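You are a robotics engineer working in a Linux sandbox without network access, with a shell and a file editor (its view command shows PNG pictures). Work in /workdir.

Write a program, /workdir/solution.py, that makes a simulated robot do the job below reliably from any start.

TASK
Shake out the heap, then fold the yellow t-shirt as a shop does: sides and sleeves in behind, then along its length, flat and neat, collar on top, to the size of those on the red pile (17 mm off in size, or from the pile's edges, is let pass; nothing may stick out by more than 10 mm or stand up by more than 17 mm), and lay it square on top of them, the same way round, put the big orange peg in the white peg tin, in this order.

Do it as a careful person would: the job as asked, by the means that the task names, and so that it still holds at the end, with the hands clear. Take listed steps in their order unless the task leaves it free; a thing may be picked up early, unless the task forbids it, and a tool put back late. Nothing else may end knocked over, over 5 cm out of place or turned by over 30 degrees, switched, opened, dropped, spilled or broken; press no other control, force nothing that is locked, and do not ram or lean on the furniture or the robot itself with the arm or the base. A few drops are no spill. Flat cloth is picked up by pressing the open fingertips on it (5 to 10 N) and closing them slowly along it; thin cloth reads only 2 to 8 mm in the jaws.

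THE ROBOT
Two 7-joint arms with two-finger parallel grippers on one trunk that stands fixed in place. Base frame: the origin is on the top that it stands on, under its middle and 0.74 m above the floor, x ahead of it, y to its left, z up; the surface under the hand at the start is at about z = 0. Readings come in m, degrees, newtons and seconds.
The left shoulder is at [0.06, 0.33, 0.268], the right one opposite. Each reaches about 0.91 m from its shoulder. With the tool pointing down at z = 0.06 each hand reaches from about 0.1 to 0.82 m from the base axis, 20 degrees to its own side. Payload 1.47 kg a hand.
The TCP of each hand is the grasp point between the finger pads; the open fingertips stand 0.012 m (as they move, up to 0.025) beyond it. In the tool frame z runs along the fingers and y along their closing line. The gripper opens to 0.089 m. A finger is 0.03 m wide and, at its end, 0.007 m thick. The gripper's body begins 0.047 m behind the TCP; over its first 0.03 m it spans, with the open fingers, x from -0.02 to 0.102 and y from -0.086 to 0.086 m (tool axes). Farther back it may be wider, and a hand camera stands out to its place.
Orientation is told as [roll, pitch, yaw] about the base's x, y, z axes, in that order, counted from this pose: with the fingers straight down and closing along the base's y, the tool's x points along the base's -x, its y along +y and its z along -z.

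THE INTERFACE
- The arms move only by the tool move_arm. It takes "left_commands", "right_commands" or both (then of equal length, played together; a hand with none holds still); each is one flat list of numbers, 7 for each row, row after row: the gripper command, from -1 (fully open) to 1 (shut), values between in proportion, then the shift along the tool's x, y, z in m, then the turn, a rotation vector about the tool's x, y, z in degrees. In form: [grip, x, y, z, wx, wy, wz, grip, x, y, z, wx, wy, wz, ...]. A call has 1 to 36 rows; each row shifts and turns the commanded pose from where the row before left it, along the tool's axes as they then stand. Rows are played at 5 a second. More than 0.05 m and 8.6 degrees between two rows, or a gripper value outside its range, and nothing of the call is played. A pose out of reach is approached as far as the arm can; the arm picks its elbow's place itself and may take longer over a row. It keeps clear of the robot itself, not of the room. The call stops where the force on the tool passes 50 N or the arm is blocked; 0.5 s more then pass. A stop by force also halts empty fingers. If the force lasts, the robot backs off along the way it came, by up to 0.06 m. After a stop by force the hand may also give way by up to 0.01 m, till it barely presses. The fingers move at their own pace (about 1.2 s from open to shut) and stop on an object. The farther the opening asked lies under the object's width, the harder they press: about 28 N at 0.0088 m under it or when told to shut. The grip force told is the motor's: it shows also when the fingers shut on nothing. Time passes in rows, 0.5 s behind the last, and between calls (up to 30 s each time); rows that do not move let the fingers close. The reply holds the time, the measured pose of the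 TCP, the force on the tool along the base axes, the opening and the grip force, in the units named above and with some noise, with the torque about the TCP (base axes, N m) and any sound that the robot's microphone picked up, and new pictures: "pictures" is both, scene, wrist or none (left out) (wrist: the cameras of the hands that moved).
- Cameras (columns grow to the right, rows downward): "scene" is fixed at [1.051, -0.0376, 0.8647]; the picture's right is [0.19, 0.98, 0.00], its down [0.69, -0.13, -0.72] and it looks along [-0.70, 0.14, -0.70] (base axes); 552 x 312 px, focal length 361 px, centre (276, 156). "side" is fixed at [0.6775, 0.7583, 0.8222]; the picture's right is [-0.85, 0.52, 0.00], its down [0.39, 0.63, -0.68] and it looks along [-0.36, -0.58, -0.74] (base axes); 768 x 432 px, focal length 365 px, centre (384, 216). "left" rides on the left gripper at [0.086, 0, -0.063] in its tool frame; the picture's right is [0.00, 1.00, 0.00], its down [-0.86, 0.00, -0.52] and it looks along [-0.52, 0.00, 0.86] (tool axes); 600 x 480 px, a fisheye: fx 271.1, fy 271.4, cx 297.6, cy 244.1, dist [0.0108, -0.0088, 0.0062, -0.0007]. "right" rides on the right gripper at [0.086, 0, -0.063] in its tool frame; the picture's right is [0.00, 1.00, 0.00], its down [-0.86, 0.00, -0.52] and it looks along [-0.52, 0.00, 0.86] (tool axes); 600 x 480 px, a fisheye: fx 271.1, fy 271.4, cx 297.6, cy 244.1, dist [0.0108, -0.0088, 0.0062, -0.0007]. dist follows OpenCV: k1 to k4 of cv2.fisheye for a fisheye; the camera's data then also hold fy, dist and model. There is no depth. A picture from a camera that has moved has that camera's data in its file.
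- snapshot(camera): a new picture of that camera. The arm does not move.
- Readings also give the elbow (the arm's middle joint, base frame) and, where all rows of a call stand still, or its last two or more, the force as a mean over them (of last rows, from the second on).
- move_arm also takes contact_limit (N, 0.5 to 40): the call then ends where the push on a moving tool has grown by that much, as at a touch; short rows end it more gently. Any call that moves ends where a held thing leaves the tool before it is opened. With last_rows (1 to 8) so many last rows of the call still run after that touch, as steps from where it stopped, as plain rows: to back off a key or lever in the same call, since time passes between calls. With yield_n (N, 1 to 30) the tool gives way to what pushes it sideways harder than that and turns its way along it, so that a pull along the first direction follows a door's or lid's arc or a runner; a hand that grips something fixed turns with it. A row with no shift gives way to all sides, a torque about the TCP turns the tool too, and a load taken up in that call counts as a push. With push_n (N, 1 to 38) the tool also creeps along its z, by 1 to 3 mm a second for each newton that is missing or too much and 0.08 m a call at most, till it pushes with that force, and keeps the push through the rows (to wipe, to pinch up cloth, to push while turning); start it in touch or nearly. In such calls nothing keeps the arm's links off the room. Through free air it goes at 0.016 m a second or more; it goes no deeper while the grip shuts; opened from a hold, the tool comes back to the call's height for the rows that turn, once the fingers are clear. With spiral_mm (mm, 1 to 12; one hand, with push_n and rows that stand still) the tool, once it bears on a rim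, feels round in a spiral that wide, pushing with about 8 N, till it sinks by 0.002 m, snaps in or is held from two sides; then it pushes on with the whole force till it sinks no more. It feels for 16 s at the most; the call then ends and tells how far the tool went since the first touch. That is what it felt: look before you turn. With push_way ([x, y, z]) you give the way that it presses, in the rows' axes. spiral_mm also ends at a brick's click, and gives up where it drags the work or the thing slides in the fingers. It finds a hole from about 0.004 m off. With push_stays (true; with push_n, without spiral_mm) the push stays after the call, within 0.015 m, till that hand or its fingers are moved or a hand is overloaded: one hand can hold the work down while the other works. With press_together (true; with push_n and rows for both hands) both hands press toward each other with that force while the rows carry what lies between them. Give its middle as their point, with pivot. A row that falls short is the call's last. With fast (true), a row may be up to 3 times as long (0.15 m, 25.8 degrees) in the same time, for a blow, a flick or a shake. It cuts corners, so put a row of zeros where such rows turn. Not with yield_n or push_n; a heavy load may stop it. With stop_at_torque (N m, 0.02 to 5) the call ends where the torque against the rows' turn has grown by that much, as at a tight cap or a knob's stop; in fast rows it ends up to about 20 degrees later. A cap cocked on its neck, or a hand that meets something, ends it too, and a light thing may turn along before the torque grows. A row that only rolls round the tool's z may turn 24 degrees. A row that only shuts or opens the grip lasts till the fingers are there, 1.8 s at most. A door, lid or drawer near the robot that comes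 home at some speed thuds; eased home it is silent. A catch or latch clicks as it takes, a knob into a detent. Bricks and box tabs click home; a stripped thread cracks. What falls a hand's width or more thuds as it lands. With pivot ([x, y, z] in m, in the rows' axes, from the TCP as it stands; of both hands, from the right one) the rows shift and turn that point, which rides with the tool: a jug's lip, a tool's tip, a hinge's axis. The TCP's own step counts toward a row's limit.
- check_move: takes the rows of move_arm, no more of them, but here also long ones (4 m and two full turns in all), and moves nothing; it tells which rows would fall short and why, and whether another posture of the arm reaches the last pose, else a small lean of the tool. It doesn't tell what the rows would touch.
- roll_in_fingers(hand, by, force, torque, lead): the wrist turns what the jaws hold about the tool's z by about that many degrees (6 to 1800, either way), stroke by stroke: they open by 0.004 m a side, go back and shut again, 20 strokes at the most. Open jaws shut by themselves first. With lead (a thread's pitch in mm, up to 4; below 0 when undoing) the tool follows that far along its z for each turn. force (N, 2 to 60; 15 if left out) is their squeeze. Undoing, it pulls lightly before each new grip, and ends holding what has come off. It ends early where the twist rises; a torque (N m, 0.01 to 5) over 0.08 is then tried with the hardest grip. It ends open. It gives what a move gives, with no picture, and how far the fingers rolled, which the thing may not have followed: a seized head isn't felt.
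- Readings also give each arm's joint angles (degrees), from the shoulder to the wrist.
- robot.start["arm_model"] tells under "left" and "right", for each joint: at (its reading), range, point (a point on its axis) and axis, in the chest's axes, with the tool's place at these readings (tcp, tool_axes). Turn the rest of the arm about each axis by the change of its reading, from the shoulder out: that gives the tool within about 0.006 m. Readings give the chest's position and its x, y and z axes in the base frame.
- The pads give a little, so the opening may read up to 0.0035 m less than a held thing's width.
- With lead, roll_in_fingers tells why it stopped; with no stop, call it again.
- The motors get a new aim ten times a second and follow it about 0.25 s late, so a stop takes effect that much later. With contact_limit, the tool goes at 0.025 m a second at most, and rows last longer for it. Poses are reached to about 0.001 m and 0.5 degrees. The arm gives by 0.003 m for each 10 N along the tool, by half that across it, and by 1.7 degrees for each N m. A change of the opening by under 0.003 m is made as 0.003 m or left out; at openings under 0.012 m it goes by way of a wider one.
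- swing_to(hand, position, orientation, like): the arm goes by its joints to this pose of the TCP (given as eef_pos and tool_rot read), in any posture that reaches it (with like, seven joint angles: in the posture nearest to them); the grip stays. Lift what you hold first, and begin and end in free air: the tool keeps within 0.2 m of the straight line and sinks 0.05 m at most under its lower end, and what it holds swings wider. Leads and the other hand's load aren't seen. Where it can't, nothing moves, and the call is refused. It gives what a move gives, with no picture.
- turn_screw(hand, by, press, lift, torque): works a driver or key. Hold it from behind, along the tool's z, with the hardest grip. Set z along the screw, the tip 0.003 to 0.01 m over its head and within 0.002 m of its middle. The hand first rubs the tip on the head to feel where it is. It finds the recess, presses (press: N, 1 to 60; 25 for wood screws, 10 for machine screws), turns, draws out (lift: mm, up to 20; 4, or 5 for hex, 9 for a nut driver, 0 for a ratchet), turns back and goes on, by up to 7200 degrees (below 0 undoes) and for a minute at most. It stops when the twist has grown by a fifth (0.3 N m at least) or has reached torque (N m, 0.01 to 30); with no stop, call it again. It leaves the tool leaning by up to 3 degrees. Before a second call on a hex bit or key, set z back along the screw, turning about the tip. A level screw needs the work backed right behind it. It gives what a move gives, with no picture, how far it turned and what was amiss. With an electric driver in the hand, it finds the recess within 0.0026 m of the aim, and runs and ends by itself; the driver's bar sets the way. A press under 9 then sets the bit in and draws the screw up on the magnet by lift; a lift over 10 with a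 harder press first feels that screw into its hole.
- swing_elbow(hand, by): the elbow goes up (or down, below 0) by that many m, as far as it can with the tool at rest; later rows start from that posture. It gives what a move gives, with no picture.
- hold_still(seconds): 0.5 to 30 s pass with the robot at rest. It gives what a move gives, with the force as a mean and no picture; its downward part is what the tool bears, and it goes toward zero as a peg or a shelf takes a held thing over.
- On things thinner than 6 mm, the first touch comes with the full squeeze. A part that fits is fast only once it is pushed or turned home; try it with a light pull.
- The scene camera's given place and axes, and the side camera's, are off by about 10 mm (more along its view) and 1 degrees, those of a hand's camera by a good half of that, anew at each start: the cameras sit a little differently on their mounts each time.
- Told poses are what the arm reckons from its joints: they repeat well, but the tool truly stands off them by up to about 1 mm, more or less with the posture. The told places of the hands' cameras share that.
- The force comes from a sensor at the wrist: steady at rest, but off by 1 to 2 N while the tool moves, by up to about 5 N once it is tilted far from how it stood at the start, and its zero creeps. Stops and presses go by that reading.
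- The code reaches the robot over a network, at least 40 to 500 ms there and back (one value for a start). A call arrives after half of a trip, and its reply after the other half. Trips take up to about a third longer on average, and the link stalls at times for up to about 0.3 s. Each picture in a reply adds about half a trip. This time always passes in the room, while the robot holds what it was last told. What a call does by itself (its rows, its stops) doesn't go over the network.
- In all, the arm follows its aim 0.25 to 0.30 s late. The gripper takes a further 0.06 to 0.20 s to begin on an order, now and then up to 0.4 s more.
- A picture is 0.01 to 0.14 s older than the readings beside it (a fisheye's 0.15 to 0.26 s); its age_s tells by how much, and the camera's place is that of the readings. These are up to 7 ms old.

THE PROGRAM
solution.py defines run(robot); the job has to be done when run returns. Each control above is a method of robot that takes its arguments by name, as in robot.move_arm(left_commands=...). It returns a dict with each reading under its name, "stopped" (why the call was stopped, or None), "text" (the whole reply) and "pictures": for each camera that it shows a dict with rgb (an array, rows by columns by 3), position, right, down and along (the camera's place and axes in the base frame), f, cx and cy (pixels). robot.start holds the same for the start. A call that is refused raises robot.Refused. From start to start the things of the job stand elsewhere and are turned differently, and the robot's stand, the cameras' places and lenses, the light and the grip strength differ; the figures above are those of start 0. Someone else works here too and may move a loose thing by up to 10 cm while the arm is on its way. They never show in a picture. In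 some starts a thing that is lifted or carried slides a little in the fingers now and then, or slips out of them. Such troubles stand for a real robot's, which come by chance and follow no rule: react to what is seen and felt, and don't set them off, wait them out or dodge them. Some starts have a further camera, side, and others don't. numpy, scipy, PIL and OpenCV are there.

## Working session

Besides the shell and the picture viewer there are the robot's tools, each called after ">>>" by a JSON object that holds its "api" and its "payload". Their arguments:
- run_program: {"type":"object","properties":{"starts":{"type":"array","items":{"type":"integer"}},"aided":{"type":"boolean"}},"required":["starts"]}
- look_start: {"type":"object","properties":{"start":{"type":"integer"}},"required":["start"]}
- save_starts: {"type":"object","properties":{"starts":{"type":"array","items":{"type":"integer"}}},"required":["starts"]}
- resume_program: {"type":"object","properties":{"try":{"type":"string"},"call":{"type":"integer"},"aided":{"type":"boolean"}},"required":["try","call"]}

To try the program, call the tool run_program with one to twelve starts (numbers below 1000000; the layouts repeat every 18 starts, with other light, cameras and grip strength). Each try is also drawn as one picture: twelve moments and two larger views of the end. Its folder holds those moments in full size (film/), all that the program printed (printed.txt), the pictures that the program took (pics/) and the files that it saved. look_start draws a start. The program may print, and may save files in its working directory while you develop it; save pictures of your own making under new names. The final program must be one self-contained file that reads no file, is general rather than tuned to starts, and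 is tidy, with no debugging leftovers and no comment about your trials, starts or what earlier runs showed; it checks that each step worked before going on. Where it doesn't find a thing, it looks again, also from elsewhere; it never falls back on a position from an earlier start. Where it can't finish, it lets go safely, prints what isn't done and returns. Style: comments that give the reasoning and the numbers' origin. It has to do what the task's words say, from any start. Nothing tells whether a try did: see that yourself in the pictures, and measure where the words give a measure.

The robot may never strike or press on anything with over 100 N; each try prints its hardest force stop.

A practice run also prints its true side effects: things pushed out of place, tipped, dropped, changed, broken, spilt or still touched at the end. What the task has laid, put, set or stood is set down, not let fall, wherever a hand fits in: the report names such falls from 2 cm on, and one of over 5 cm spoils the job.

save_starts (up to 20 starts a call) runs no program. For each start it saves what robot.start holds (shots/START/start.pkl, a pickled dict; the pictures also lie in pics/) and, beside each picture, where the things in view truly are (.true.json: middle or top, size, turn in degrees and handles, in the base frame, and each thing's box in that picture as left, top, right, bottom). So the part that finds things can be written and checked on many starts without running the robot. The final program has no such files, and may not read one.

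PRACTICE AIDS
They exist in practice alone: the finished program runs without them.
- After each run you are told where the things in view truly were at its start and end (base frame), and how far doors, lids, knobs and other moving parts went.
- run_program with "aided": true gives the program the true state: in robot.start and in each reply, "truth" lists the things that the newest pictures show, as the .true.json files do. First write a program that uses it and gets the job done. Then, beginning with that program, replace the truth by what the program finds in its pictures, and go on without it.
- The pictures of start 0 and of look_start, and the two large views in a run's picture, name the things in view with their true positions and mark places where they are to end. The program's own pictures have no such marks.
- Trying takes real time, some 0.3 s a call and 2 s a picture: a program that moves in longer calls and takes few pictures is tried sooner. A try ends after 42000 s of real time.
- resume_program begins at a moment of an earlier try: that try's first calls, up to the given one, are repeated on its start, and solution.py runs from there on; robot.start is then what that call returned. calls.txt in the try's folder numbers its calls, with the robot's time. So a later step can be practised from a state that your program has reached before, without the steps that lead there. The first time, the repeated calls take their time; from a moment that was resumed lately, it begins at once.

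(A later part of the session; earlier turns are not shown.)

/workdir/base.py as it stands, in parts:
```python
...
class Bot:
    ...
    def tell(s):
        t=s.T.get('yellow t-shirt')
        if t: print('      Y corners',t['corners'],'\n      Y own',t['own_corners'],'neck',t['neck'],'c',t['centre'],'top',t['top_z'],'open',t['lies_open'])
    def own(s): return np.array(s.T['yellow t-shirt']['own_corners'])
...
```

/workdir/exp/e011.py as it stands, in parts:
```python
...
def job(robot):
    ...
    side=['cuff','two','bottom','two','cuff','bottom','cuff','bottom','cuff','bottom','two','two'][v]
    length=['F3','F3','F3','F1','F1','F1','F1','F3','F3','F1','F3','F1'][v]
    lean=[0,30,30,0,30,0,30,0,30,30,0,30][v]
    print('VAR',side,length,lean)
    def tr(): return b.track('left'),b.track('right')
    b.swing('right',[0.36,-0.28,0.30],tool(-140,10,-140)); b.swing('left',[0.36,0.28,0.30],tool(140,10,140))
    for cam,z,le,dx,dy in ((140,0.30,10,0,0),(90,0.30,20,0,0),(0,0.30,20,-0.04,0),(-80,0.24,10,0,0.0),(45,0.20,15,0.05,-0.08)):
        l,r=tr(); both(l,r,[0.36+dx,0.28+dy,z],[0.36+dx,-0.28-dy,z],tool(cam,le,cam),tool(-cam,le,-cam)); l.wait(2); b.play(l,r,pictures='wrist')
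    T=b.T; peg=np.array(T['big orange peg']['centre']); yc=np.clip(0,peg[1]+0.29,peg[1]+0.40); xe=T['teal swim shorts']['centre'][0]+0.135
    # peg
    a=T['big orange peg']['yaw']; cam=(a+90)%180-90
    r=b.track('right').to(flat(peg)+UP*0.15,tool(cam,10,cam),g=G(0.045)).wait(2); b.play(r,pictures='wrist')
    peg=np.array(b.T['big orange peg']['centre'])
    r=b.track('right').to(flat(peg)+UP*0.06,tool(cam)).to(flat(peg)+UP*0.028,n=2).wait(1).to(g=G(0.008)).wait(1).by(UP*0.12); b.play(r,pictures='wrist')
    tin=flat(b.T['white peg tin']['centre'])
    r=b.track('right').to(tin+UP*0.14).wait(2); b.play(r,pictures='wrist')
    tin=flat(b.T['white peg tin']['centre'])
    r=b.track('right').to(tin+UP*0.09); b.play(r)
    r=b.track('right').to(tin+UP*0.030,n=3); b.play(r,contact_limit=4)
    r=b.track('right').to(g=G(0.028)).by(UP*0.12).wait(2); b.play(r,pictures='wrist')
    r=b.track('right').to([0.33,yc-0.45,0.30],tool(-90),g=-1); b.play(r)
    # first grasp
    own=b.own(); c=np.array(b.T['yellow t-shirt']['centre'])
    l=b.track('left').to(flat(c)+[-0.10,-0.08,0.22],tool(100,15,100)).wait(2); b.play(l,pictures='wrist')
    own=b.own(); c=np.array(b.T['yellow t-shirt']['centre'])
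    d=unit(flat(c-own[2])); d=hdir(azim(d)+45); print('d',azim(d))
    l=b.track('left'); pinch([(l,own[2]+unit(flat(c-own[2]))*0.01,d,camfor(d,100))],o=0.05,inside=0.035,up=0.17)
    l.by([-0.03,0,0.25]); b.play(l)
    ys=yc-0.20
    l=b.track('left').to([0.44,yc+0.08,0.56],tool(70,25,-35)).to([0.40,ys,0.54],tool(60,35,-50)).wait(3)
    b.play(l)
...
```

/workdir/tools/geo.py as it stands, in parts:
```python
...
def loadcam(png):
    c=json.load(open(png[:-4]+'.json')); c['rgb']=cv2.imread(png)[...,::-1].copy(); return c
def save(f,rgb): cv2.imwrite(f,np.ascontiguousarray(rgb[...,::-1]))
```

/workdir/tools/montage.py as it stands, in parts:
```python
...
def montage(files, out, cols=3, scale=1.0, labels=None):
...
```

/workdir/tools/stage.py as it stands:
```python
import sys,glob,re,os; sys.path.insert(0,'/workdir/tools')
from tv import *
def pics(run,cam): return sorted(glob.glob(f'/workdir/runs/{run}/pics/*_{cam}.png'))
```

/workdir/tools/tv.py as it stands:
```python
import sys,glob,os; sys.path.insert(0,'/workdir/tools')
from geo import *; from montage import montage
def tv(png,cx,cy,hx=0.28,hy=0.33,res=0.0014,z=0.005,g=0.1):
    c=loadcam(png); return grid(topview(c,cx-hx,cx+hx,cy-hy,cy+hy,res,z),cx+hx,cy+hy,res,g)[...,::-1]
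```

View /workdir/view/a.png

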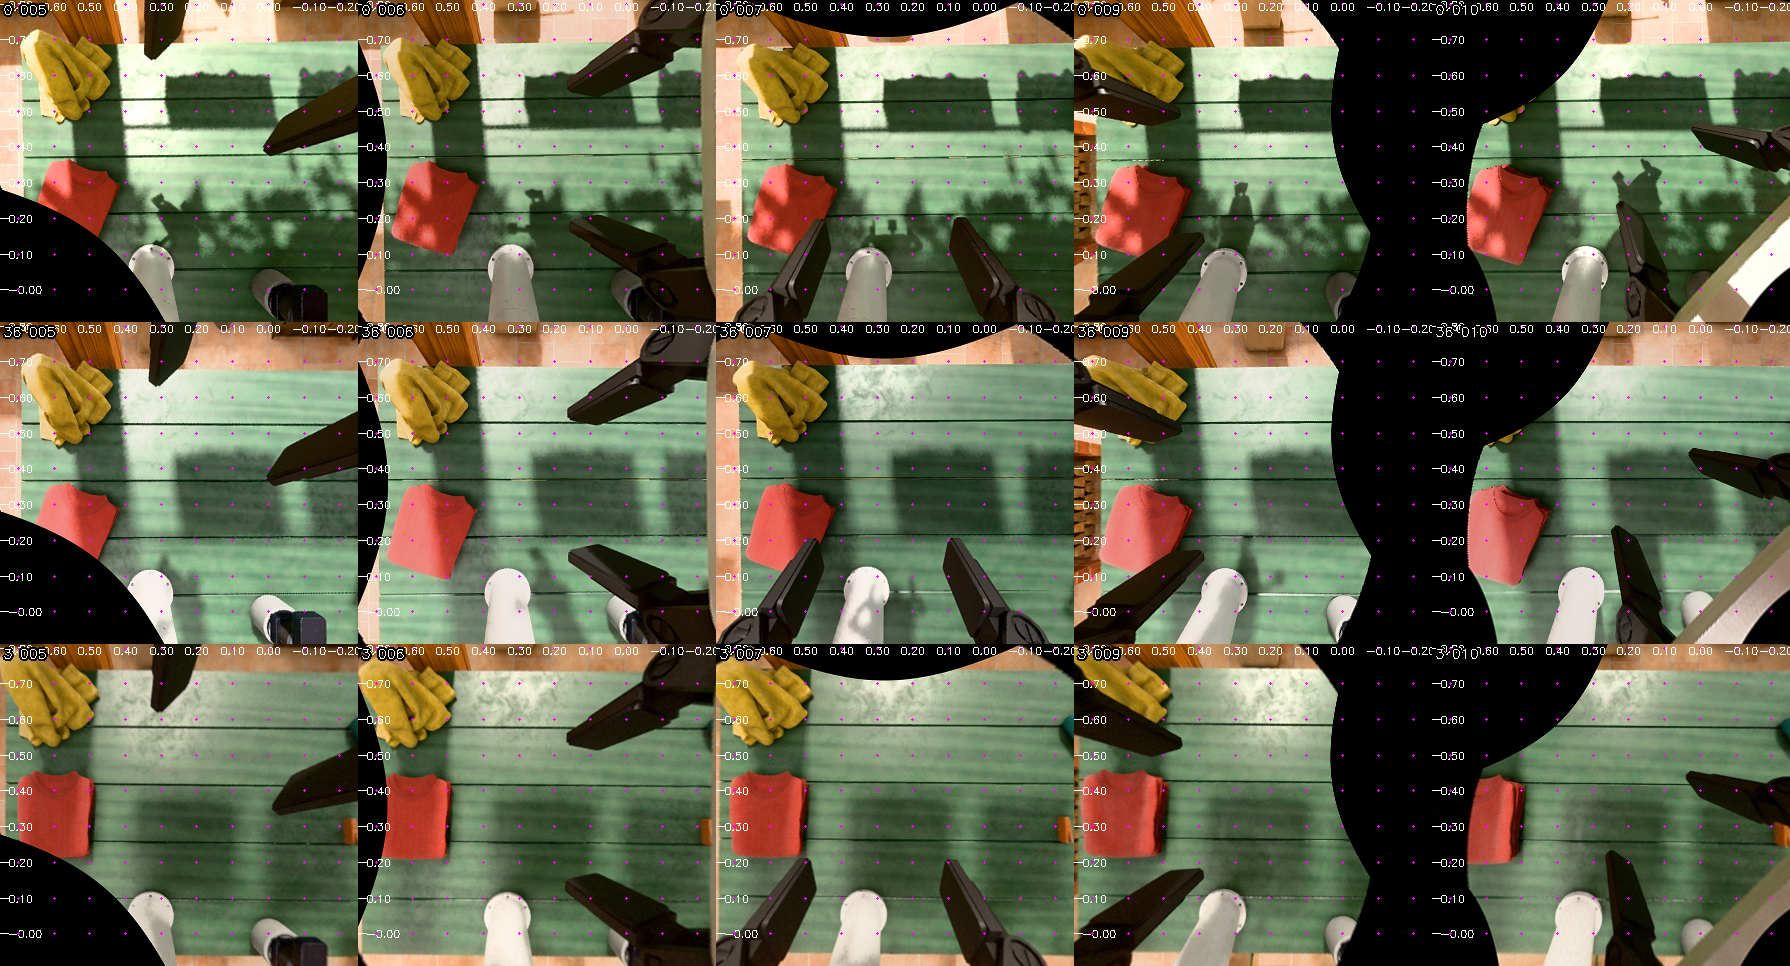

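```bash
cd /workdir && cat > vis.py <<'E'
import numpy as np, cv2
from scipy.spatial.transform import Rotation as Rot
from scipy import ndimage, optimize
UP=np.array([0,0,1.])
CAM_AT=np.array([0.086,0,-0.063]); CAM_AXES=Rot.from_matrix(np.array([[0,1,0],[-0.856,0,-0.517],[-0.517,0,0.856]]).T).as_matrix()
class View:
    def __init__(s,pic,opening=0.089,mount=np.zeros(6)):
        s.pic=pic; s.rgb=pic['rgb']; s.opening=opening
        told=np.array([pic['right'],pic['down'],pic['along']],float).T
        s.at=np.array(pic['position'],float)+told@mount[:3]
        s.axes=told@Rot.from_rotvec(mount[3:]).as_matrix()
        s._clear=None
    def lens(s,c):
        r=np.hypot(c[...,0],c[...,1])+1e-9; th=np.arctan2(r,c[...,2]); k=s.pic['dist']; t=th*th
        g=np.where(th<1.4,th*(1+t*(k[0]+t*(k[1]+t*(k[2]+t*k[3]))))/r,1e3)
        return np.stack([s.pic['cx']+s.pic['f']*c[...,0]*g,s.pic['cy']+s.pic['fy']*c[...,1]*g],-1).astype(np.float32)
    def pixels(s,P): return s.lens((P-s.at.astype(P.dtype))@s.axes.astype(P.dtype))
    def clear(s):
        if s._clear is None:
            m=np.zeros(s.rgb.shape[:2],np.uint8); cv2.circle(m,(int(s.pic['cx']),int(s.pic['cy'])),285,1,-1); m[405:]=0
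            for side in (1,-1):
                y=s.opening/2
                box=[(x,side*(y+dy),z) for x in (-0.022,0.022) for dy,z in ((-0.008,0.031-0.014*(y>0.035)),(0.014,0.031-0.014*(y>0.035)),(-0.008,-0.035),(0.04,-0.035),(0.06,-0.06))]
                cv2.fillConvexPoly(m,cv2.convexHull(s.lens((np.array(box)-CAM_AT)@CAM_AXES).astype(np.int32)),0)
            s._clear=m
        return s._clear
    def onto(s,grid,z=0.):
        uv=s.pixels(grid.points(z))
        return cv2.remap(s.rgb,uv,None,cv2.INTER_LINEAR),cv2.remap(s.clear(),uv,None,cv2.INTER_NEAREST)>0
class Grid:
    def __init__(s,centre,half,res):
        s.res=res; s.top=np.array(centre[:2],float)+half; s.shape=tuple(int(2*h/res) for h in np.broadcast_to(half,2))
    def points(s,z):
        P=np.full(s.shape+(3,),z,np.float32)
        P[...,0]=(s.top[0]-s.res*np.arange(s.shape[0]))[:,None]; P[...,1]=s.top[1]-s.res*np.arange(s.shape[1])
        return P
    def xy(s,cr): return s.top-s.res*np.asarray(cr,float)[...,::-1]
    def cr(s,xy): return ((s.top-np.asarray(xy)[...,:2])/s.res)[...,::-1]
def hsv(rgb):
    c=cv2.cvtColor(cv2.GaussianBlur(rgb,(0,0),0.7).astype(np.float32)/255,cv2.COLOR_RGB2HSV); return c[...,0],c[...,1],c[...,2]
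def disc(r): return cv2.getStructuringElement(cv2.MORPH_ELLIPSE,(2*r+1,2*r+1))
def morph(m,op,r): return cv2.morphologyEx(m.astype(np.uint8),op,disc(r))>0
def calibrate(views,centre,verbose=False):
    grid=Grid(centre,np.array([0.30,0.36]),0.002); P=grid.points(0.)
    mount=np.zeros(6)
    for blur,step in ((4,3),(4,3),(2.5,2),(1.5,2),(1.0,1)):
        I,OK,J=[],[],[]
        for v in views:
            v=View(v.pic,v.opening,mount); rgb,ok=v.onto(grid); h,sat,val=hsv(rgb)
            ok&=morph(morph((h>70)&(h<170),cv2.MORPH_CLOSE,3),cv2.MORPH_ERODE,3)
            g=np.log(rgb[...,1].astype(np.float32)+12); w=ok.astype(np.float32)
            sm=lambda a,b:cv2.GaussianBlur(a*w,(0,0),b)/(cv2.GaussianBlur(w,(0,0),b)+1e-6)
            g=sm(g,blur)-sm(g,2.5*blur); g=g/np.sqrt(sm(g*g,5*blur)+0.01**2)
            ok=morph(ok,cv2.MORPH_ERODE,int(blur)+1)
            gx,gy=[-a[::step,::step]/grid.res for a in np.gradient(g)]
            ray=P[::step,::step]-v.at.astype(np.float32); ok=ok[::step,::step]&(np.linalg.norm(ray,axis=-1)<2.0*v.at[2])
            n=np.stack([gx,gy,-(gx*ray[...,0]+gy*ray[...,1])/ray[...,2]],-1)
            I.append(g[::step,::step]); OK.append(ok); J.append(np.concatenate([n@v.axes,np.cross(ray,n)@v.axes],-1))
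        A=[];b=[]
        for i in range(len(views)):
            for j in range(i):
                k=OK[i]&OK[j]; A.append(J[i][k]-J[j][k]); b.append(I[i][k]-I[j][k])
        A=np.concatenate(A); b=np.concatenate(b); w=1/(1+(b/0.8)**2)
        H=(A.T*w)@A; prior=np.diag([1/0.006**2]*3+[1/0.01**2]*3)*20
        d=np.linalg.solve(H+prior,1.5*(A.T*w)@b-prior@mount); mount=mount+d
        if verbose: print(blur,len(b),b.std().round(2),(mount[:3]*1000).round(1),np.degrees(mount[3:]).round(2))
    return mount
E
cat > /tmp/a.py <<'E'
import sys,time; sys.path.insert(0,'/workdir/tools'); sys.path.insert(0,'/workdir')
from stage import *; from vis import *
np.set_printoptions(precision=3,suppress=True,linewidth=200)
for s in (0,36,3):
    V=[View(loadcam(p)) for p in pics(f'011_start{s}','left')[1:6]]
    t=time.time(); m=calibrate(V,[0.38,0.22],True); print(time.time()-t)
im=[v.rgb[...,::-1]*(0.4+0.6*v.clear()[...,None]) for v in (V[0],View(loadcam(pics('011_start3','right')[6]),0.045),View(loadcam(pics('011_start0','left')[8]),0.004))]
montage([i.astype(np.uint8) for i in im],'view/a.png',3,0.8)
E
python /tmp/a.py
```

```text
4 49569 0.7 [-4.  -2.5 -1. ] [ 0.11 -0.16 -0.08]
4 49872 0.49 [-2.9 -2.7 -2.6] [ 0.01 -0.28  0.22]
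2.5 120631 0.46 [-2.9 -1.9 -3.1] [ 0.06 -0.28  0.4 ]
1.5 124125 0.46 [-2.8 -1.4 -3.3] [ 0.1  -0.28  0.46]
1.0 496332 0.5 [-2.8 -1.2 -3.4] [ 0.11 -0.28  0.5 ]
0.5781903266906738
4 52540 0.53 [ 1.4  0.3 -1.3] [-0.59 -0.25  0.04]
4 53769 0.38 [ 1.9 -1.4 -3.5] [-0.78 -0.32  0.09]
2.5 128182 0.39 [ 1.2 -0.7 -3.4] [-0.73 -0.22  0.15]
1.5 130737 0.42 [ 1.1 -0.5 -3. ] [-0.71 -0.2   0.16]
1.0 521622 0.46 [ 1.1 -0.5 -2.9] [-0.7  -0.2   0.17]
0.4819939136505127
4 53308 0.62 [7.5 2.6 0.4] [ 0.03 -0.28 -0.03]
4 53754 0.33 [ 4.7  1.9 -0. ] [ 0.04 -0.03 -0.14]
2.5 127480 0.32 [ 4.8  2.3 -0.2] [ 0.04  0.   -0.25]
1.5 130480 0.37 [ 4.5  2.3 -0.1] [ 0.06  0.05 -0.27]
1.0 522307 0.48 [ 4.6  2.2 -0.1] [ 0.05  0.04 -0.29]
0.49313783645629883
```

View /workdir/view/a.png

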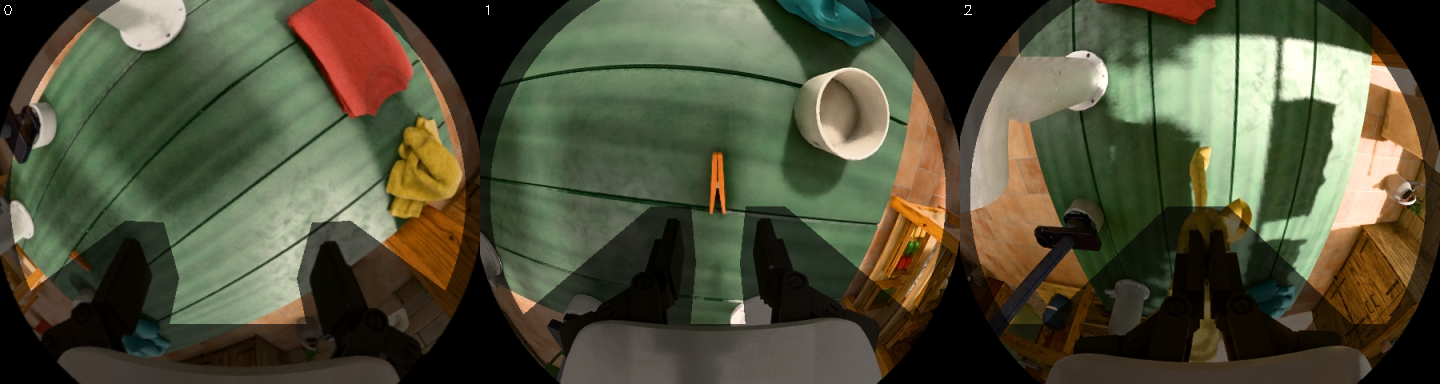

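```bash
cd /workdir && cat > tools/data.py <<'E'
import sys,time,pickle; sys.path.insert(0,'/workdir/tools'); sys.path.insert(0,'/workdir')
from stage import *; from vis import *; from layouts import lay
np.set_printoptions(precision=3,suppress=True,linewidth=200)
S11=[0,18,36,4,22,40,1,19,3,21,8,26]
def mount(run,h):
    f=f'/workdir/runs/{run}/mount_{h}.npy'
    if not os.path.exists(f):
        np.save(f,calibrate([View(loadcam(p)) for p in pics(run,h)[1:6]],[0.38,0.22 if h=='left' else -0.22]))
    return np.load(f)
def view(run,h,k,o=0.089): return View(loadcam(pics(run,h)[k]),o,mount(run,h))
def marks(im,g,step=0.1):
    im=np.ascontiguousarray(im)
    for x in np.arange(-1,1.5,step):
        for y in np.arange(-1.5,1.5,step):
            c=g.cr([x,y]).round().astype(int)
            if 0<=c[0]<im.shape[1] and 0<=c[1]<im.shape[0]:
                cv2.circle(im,tuple(map(int,c)),1,(255,0,255),-1)
                if c[0]*g.res<step: cv2.putText(im,f'{x:.1f}',(0,int(c[1])+4),0,0.35,(255,255,255),1)
                if c[1]*g.res<step: cv2.putText(im,f'{y:.1f}',(int(c[0])-10,im.shape[0]-3),0,0.35,(255,255,255),1)
    return im
E
cat > /tmp/a.py <<'E'
import sys; sys.path.insert(0,'/workdir/tools')
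from data import *
for s in S11:
    run=f'011_start{s}'; peg=np.array(lay(s%18)['big orange peg']['centre']); out=[]
    for m in (np.zeros(6),mount(run,'right')):
        e=[]
        for p in pics(run,'right')[1:6]:
            g=Grid(peg,0.06,0.001); rgb,ok=View(loadcam(p),0.089,m).onto(g,0.008); h,sa,v=hsv(rgb); k=morph((h<45)&(sa>0.3),cv2.MORPH_OPEN,2)
            if ok[20:-20,30:-30].all() and k.sum()>500:
                (c,r),_,_=cv2.minAreaRect(np.argwhere(k)[:,::-1].astype(np.float32)); e.append((g.xy([c,r])-peg[:2])*1000)
        out.append(np.abs(e).max().round(1)); out.append(np.mean(e,0).round(1))
    print(s,out,(mount(run,'right')[:3]*1000).round(1))
ims=[];lab=[]
for s in S11:
    if s in(1,19): continue
    run=f'011_start{s}'; v=view(run,'right',10); L=open(f'runs/{run}/log.txt').read(); 
    own=[eval(l.split('own')[1].split('neck')[0]) for l in L.split('\n') if 'Y own' in l][10]
    g=Grid([0.41,v.at[1]+0.25],np.array([0.16,0.22]),0.001); im=marks(v.onto(g,0.005)[0],g)
    for i,p in enumerate(own): cv2.putText(im,str(i),tuple(map(int,g.cr(p)+[-4,4])),0,0.5,(0,0,255),2)
    ims.append(im[...,::-1]); lab.append(str(s))
montage(ims,'view/a.png',4,1.0,lab)
E
python /tmp/a.py
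```

```text
0 [np.float64(5.9), array([-3.6, -0.5]), np.float64(3.5), array([-2.8, -1.6])] [-0.   0.2 -0.6]
18 [np.float64(6.5), array([-0.3, -1. ]), np.float64(3.0), array([ 0.5, -1.6])] [-0.8 -0.7 -3. ]
36 [np.float64(8.6), array([ 0.2, -2.3]), np.float64(3.4), array([-1.5, -2.8])] [2.8 4.9 0.3]
4 [np.float64(5.5), array([-2.8,  1.4]), np.float64(2.5), array([-1.3, -0.3])] [ 0.1 -4.7  0.9]
22 [np.float64(10.0), array([1. , 1.4]), np.float64(1.4), array([-0.9,  0.1])] [ 8.2  3.3 -1.2]
40 [np.float64(9.5), array([-3.7,  1.3]), np.float64(3.5), array([-2.5, -0.4])] [ 2.1 -5.8  1.1]
1 [np.float64(7.5), array([-0.1, -4.2]), np.float64(3.1), array([-0.8, -2.7])] [ 1.   2.9 -6.7]
19 [np.float64(2.5), array([-0.6, -0.3]), np.float64(1.4), array([-1.,  0.])] [ 0.7 -0.9 -4.2]
3 [np.float64(8.6), array([ 3.4, -4.9]), np.float64(3.4), array([ 1.1, -2.2])] [ 0.1  2.8 -9.3]
21 [np.float64(3.8), array([-1.4, -1.9]), np.float64(2.8), array([-1.7, -2.2])] [-0.   1.8  0.7]
8 [np.float64(5.0), array([-0.9, -3.5]), np.float64(2.0), array([-0.6, -1.3])] [1.5 4.1 3. ]
26 [np.float64(10.0), array([ 0.6, -4.4]), np.float64(3.0), array([-0.3, -2. ])] [-2.6  7.6  3.8]
```

View /workdir/view/a.png

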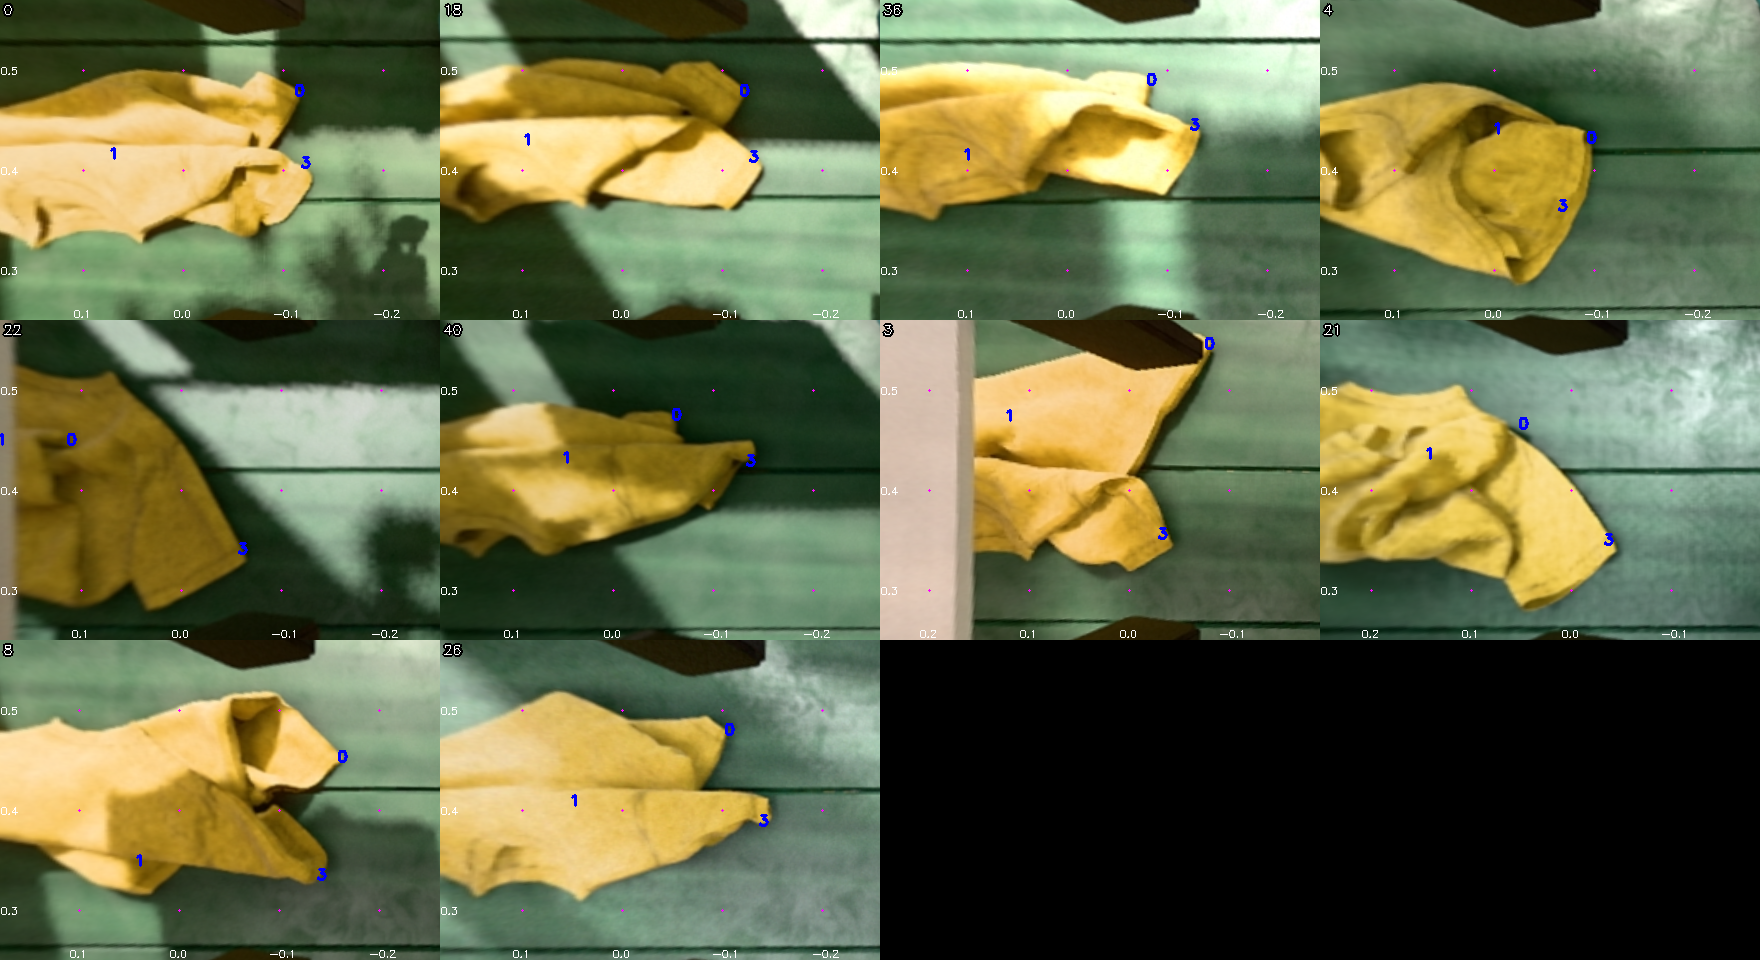

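```bash
cd /workdir && cat >> vis.py <<'E'
def yellow(rgb):
    h,s,v=hsv(rgb); return (h>29)&(h<64)&(s>0.24)&(v>0.1)
E
cat > /tmp/a.py <<'E'
import sys; sys.path.insert(0,'/workdir/tools')
from data import *
ims=[];lab=[]
for s in (0,18,4,40,1,19,3,8):
    run=f'011_start{s}'; Y=lay(s%18)['yellow t-shirt']
    g=Grid(Y['centre'],0.17,0.001); hull=np.ones(g.shape,bool)
    for k in range(1,7):
        rgb,ok=view(run,'left',k).onto(g,0.004); hull&=yellow(rgb)|~ok
    im=marks(rgb,g); cs,_=cv2.findContours(hull.astype(np.uint8),cv2.RETR_EXTERNAL,cv2.CHAIN_APPROX_NONE); cv2.drawContours(im,cs,-1,(255,0,0),1)
    for i,p in enumerate(Y['own_corners']): cv2.putText(im,str(i),tuple(map(int,g.cr(p)+[-4,4])),0,0.5,(0,0,255),2)
    ims.append(im[...,::-1]); lab.append(str(s))
montage(ims,'view/a.png',4,1.3,lab)
E
python /tmp/a.py
```

```text
(no output)
```

View /workdir/view/a.png

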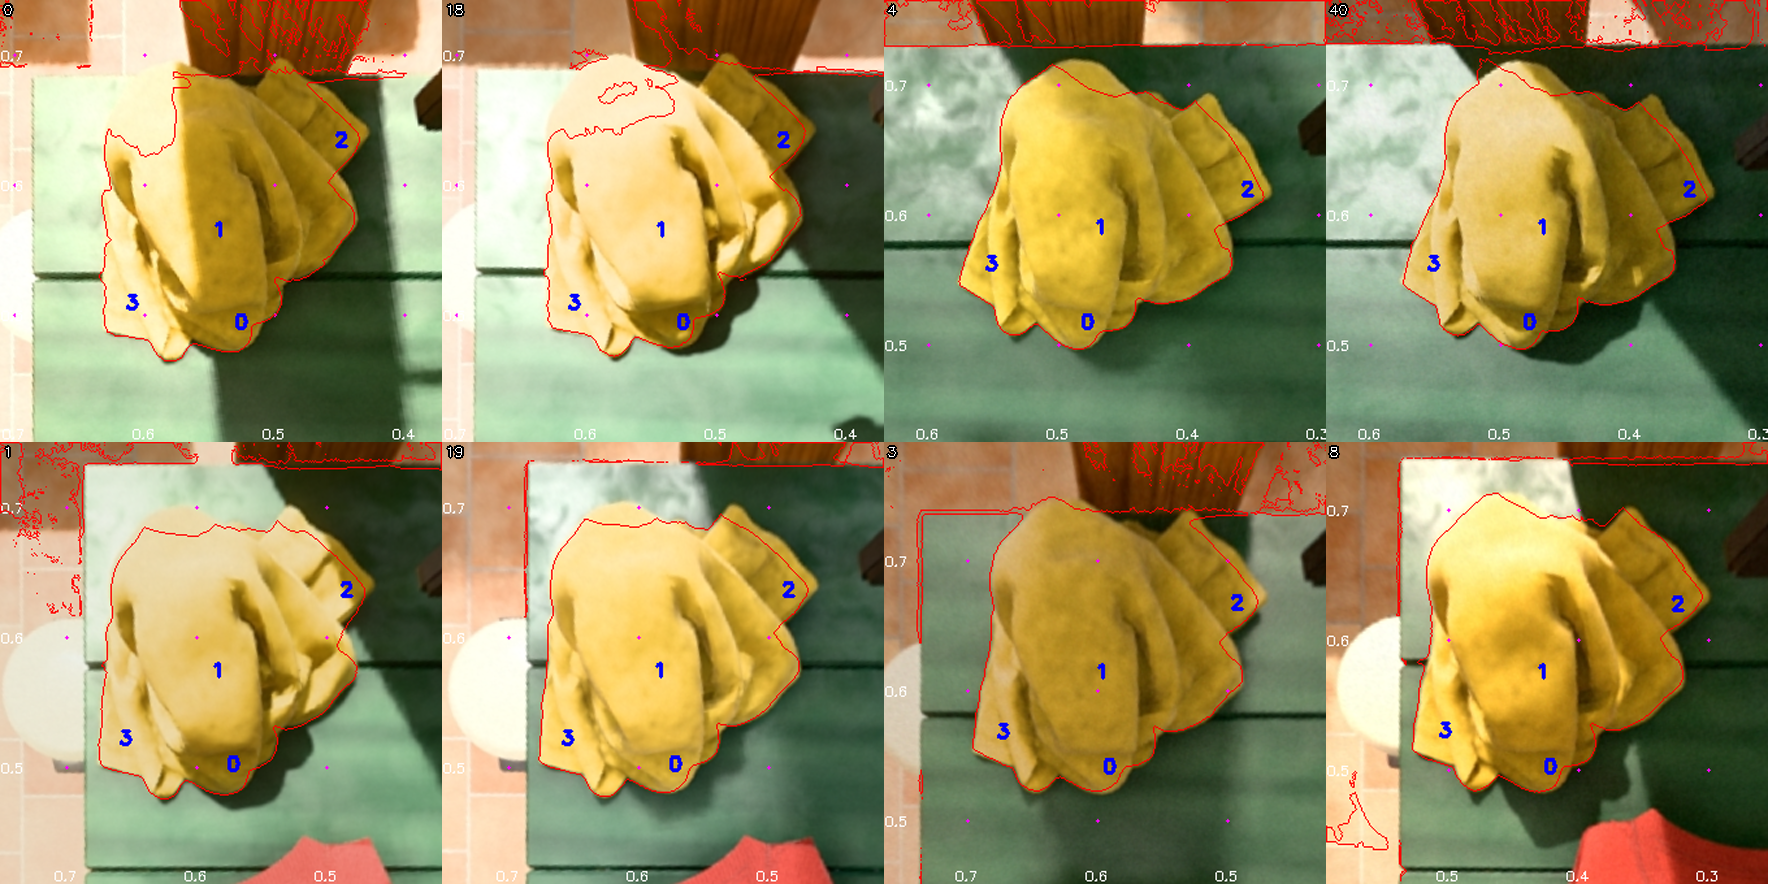

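```bash
cd /workdir && cat > /tmp/a.py <<'E'
import sys; sys.path.insert(0,'/workdir/tools')
from data import *
ims=[];lab=[]
for s in (0,4,1,8):
    run=f'011_start{s}'; T=lay(s%18); Y=T['folded red t-shirt']
    g=Grid(Y['centre'],0.17,0.001); hull=np.ones(g.shape,bool)
    for k in range(1,6):
        rgb,ok=view(run,'left',k).onto(g,0.035); h,sa,v=hsv(rgb); hull&=(((h<15)|(h>335))&(sa>0.3))|~ok
    for k in (2,3):
        im=marks(view(run,'left',k).onto(g,0.04)[0],g); cs,_=cv2.findContours(hull.astype(np.uint8),cv2.RETR_EXTERNAL,cv2.CHAIN_APPROX_NONE); cv2.drawContours(im,cs,-1,(255,255,0),1)
        a=np.radians(Y['yaw']+90); d=np.array([np.cos(a),np.sin(a)]); n=np.array([-d[1],d[0]]); c=np.array(Y['centre'][:2])
        cv2.polylines(im,[g.cr(np.array([c+i*.1145*d+j*.0945*n for i,j in((1,1),(1,-1),(-1,-1),(-1,1))])).round().astype(int)],True,(0,0,255),1)
        ims.append(im[...,::-1]); lab.append(str(s))
montage(ims,'view/a.png',4,1.3,lab)
for s in (0,18,1):
    Y=lay(s%18)['yellow t-shirt']; g=Grid(np.array(Y['centre'])+[0.06,0.03,0],0.02,0.001)
    for k in range(1,7):
        rgb,ok=view(f'011_start{s}','left',k).onto(g,0.02); h,sa,v=hsv(rgb); print(s,k,ok.mean().round(1),np.percentile(h,[5,50]).round(),np.percentile(sa,[5,50]).round(2),np.median(rgb.reshape(-1,3),0))
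E
python /tmp/a.py
```

```text
0 1 1.0 [43. 44.] [0.81 0.88] [155. 119.  19.]
0 2 1.0 [44. 45.] [0.81 0.89] [140. 109.  16.]
0 3 1.0 [43. 44.] [0.84 0.88] [143. 110.  17.]
0 4 0.0 [44. 46.] [0.84 0.94] [130. 100.   8.]
0 5 0.0 [0. 0.] [0. 0.] [0. 0. 0.]
0 6 1.0 [42. 46.] [0.19 0.43] [254.  230.  146.5]
18 1 1.0 [40. 42.] [0.5  0.61] [230. 189.  89.]
18 2 1.0 [40. 42.] [0.41 0.61] [237. 195.  92.]
18 3 1.0 [40. 42.] [0.4  0.62] [243. 199.  92.]
18 4 0.0 [42. 44.] [0.57 0.79] [215. 170.  45.]
18 5 0.0 [0. 0.] [0. 0.] [0. 0. 0.]
18 6 1.0 [41. 42.] [0.2  0.25] [255. 236. 191.]
1 1 1.0 [42. 44.] [0.48 0.64] [233. 193.  83.]
1 2 1.0 [43. 44.] [0.38 0.61] [215. 180.  84.]
1 3 1.0 [43. 44.] [0.47 0.63] [222.  185.   81.5]
1 4 0.0 [43. 46.] [0.5  0.81] [173. 140.  33.]
1 5 0.0 [0. 0.] [0. 0.] [0. 0. 0.]
1 6 1.0 [42. 43.] [0.26 0.29] [236. 217. 167.]
```

View /workdir/view/a.png

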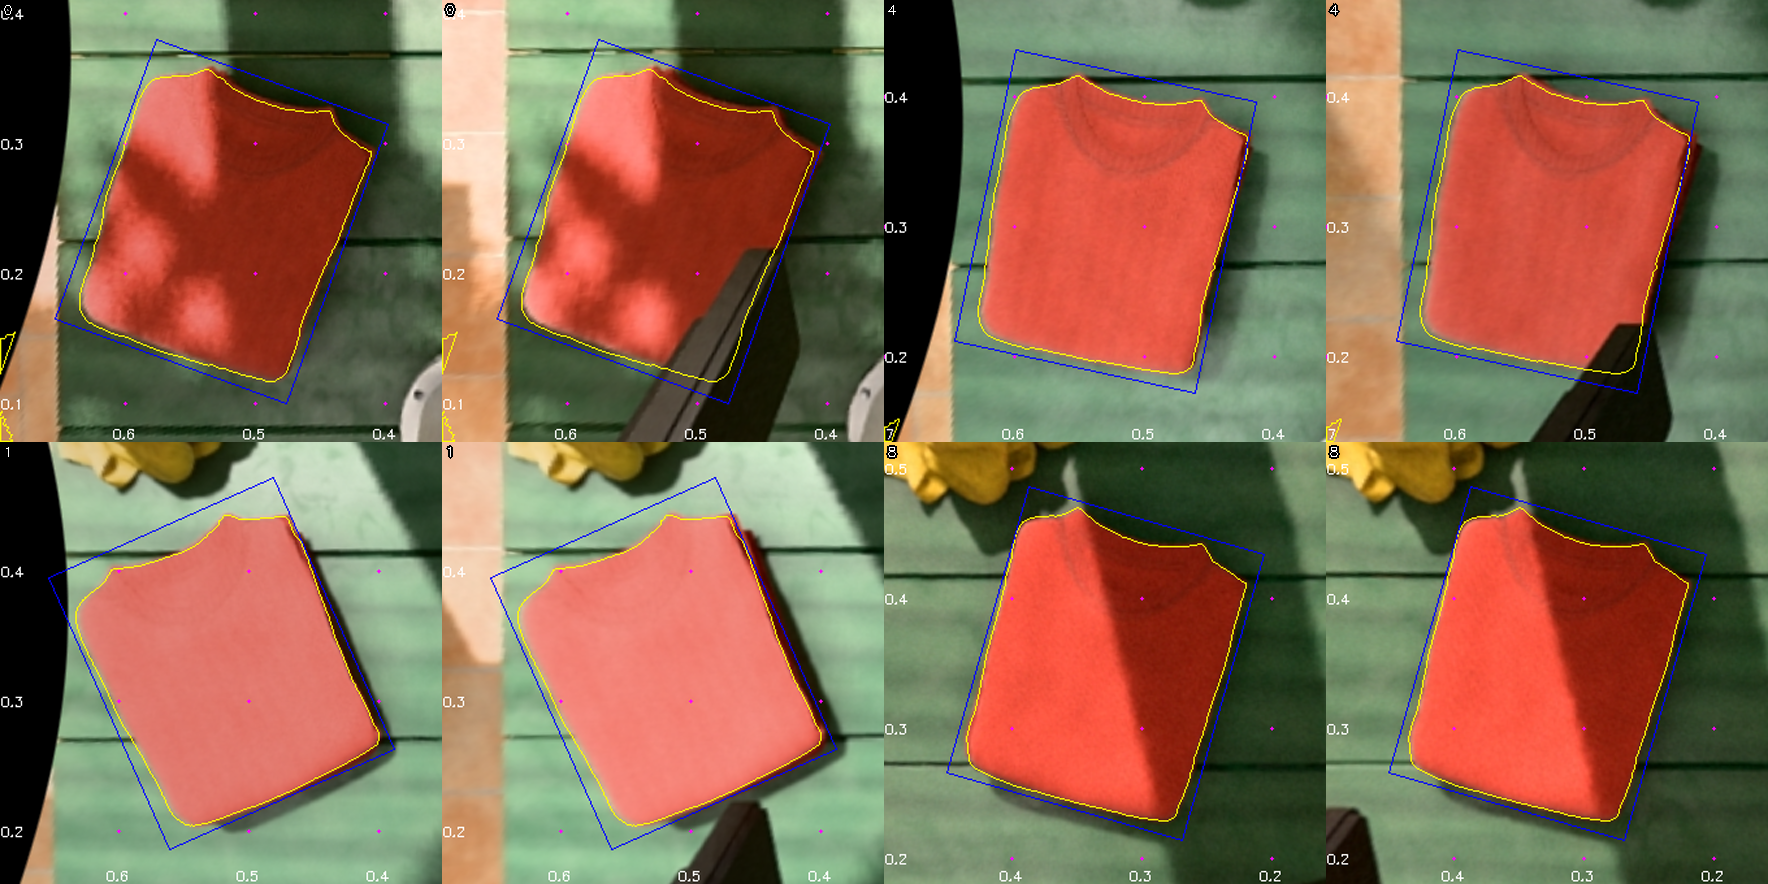

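```bash
cd /workdir && ls
```

```text
__pycache__
base.py
exp
pics
runs
shots
solution.py
start0
tools
view
vis.py
```

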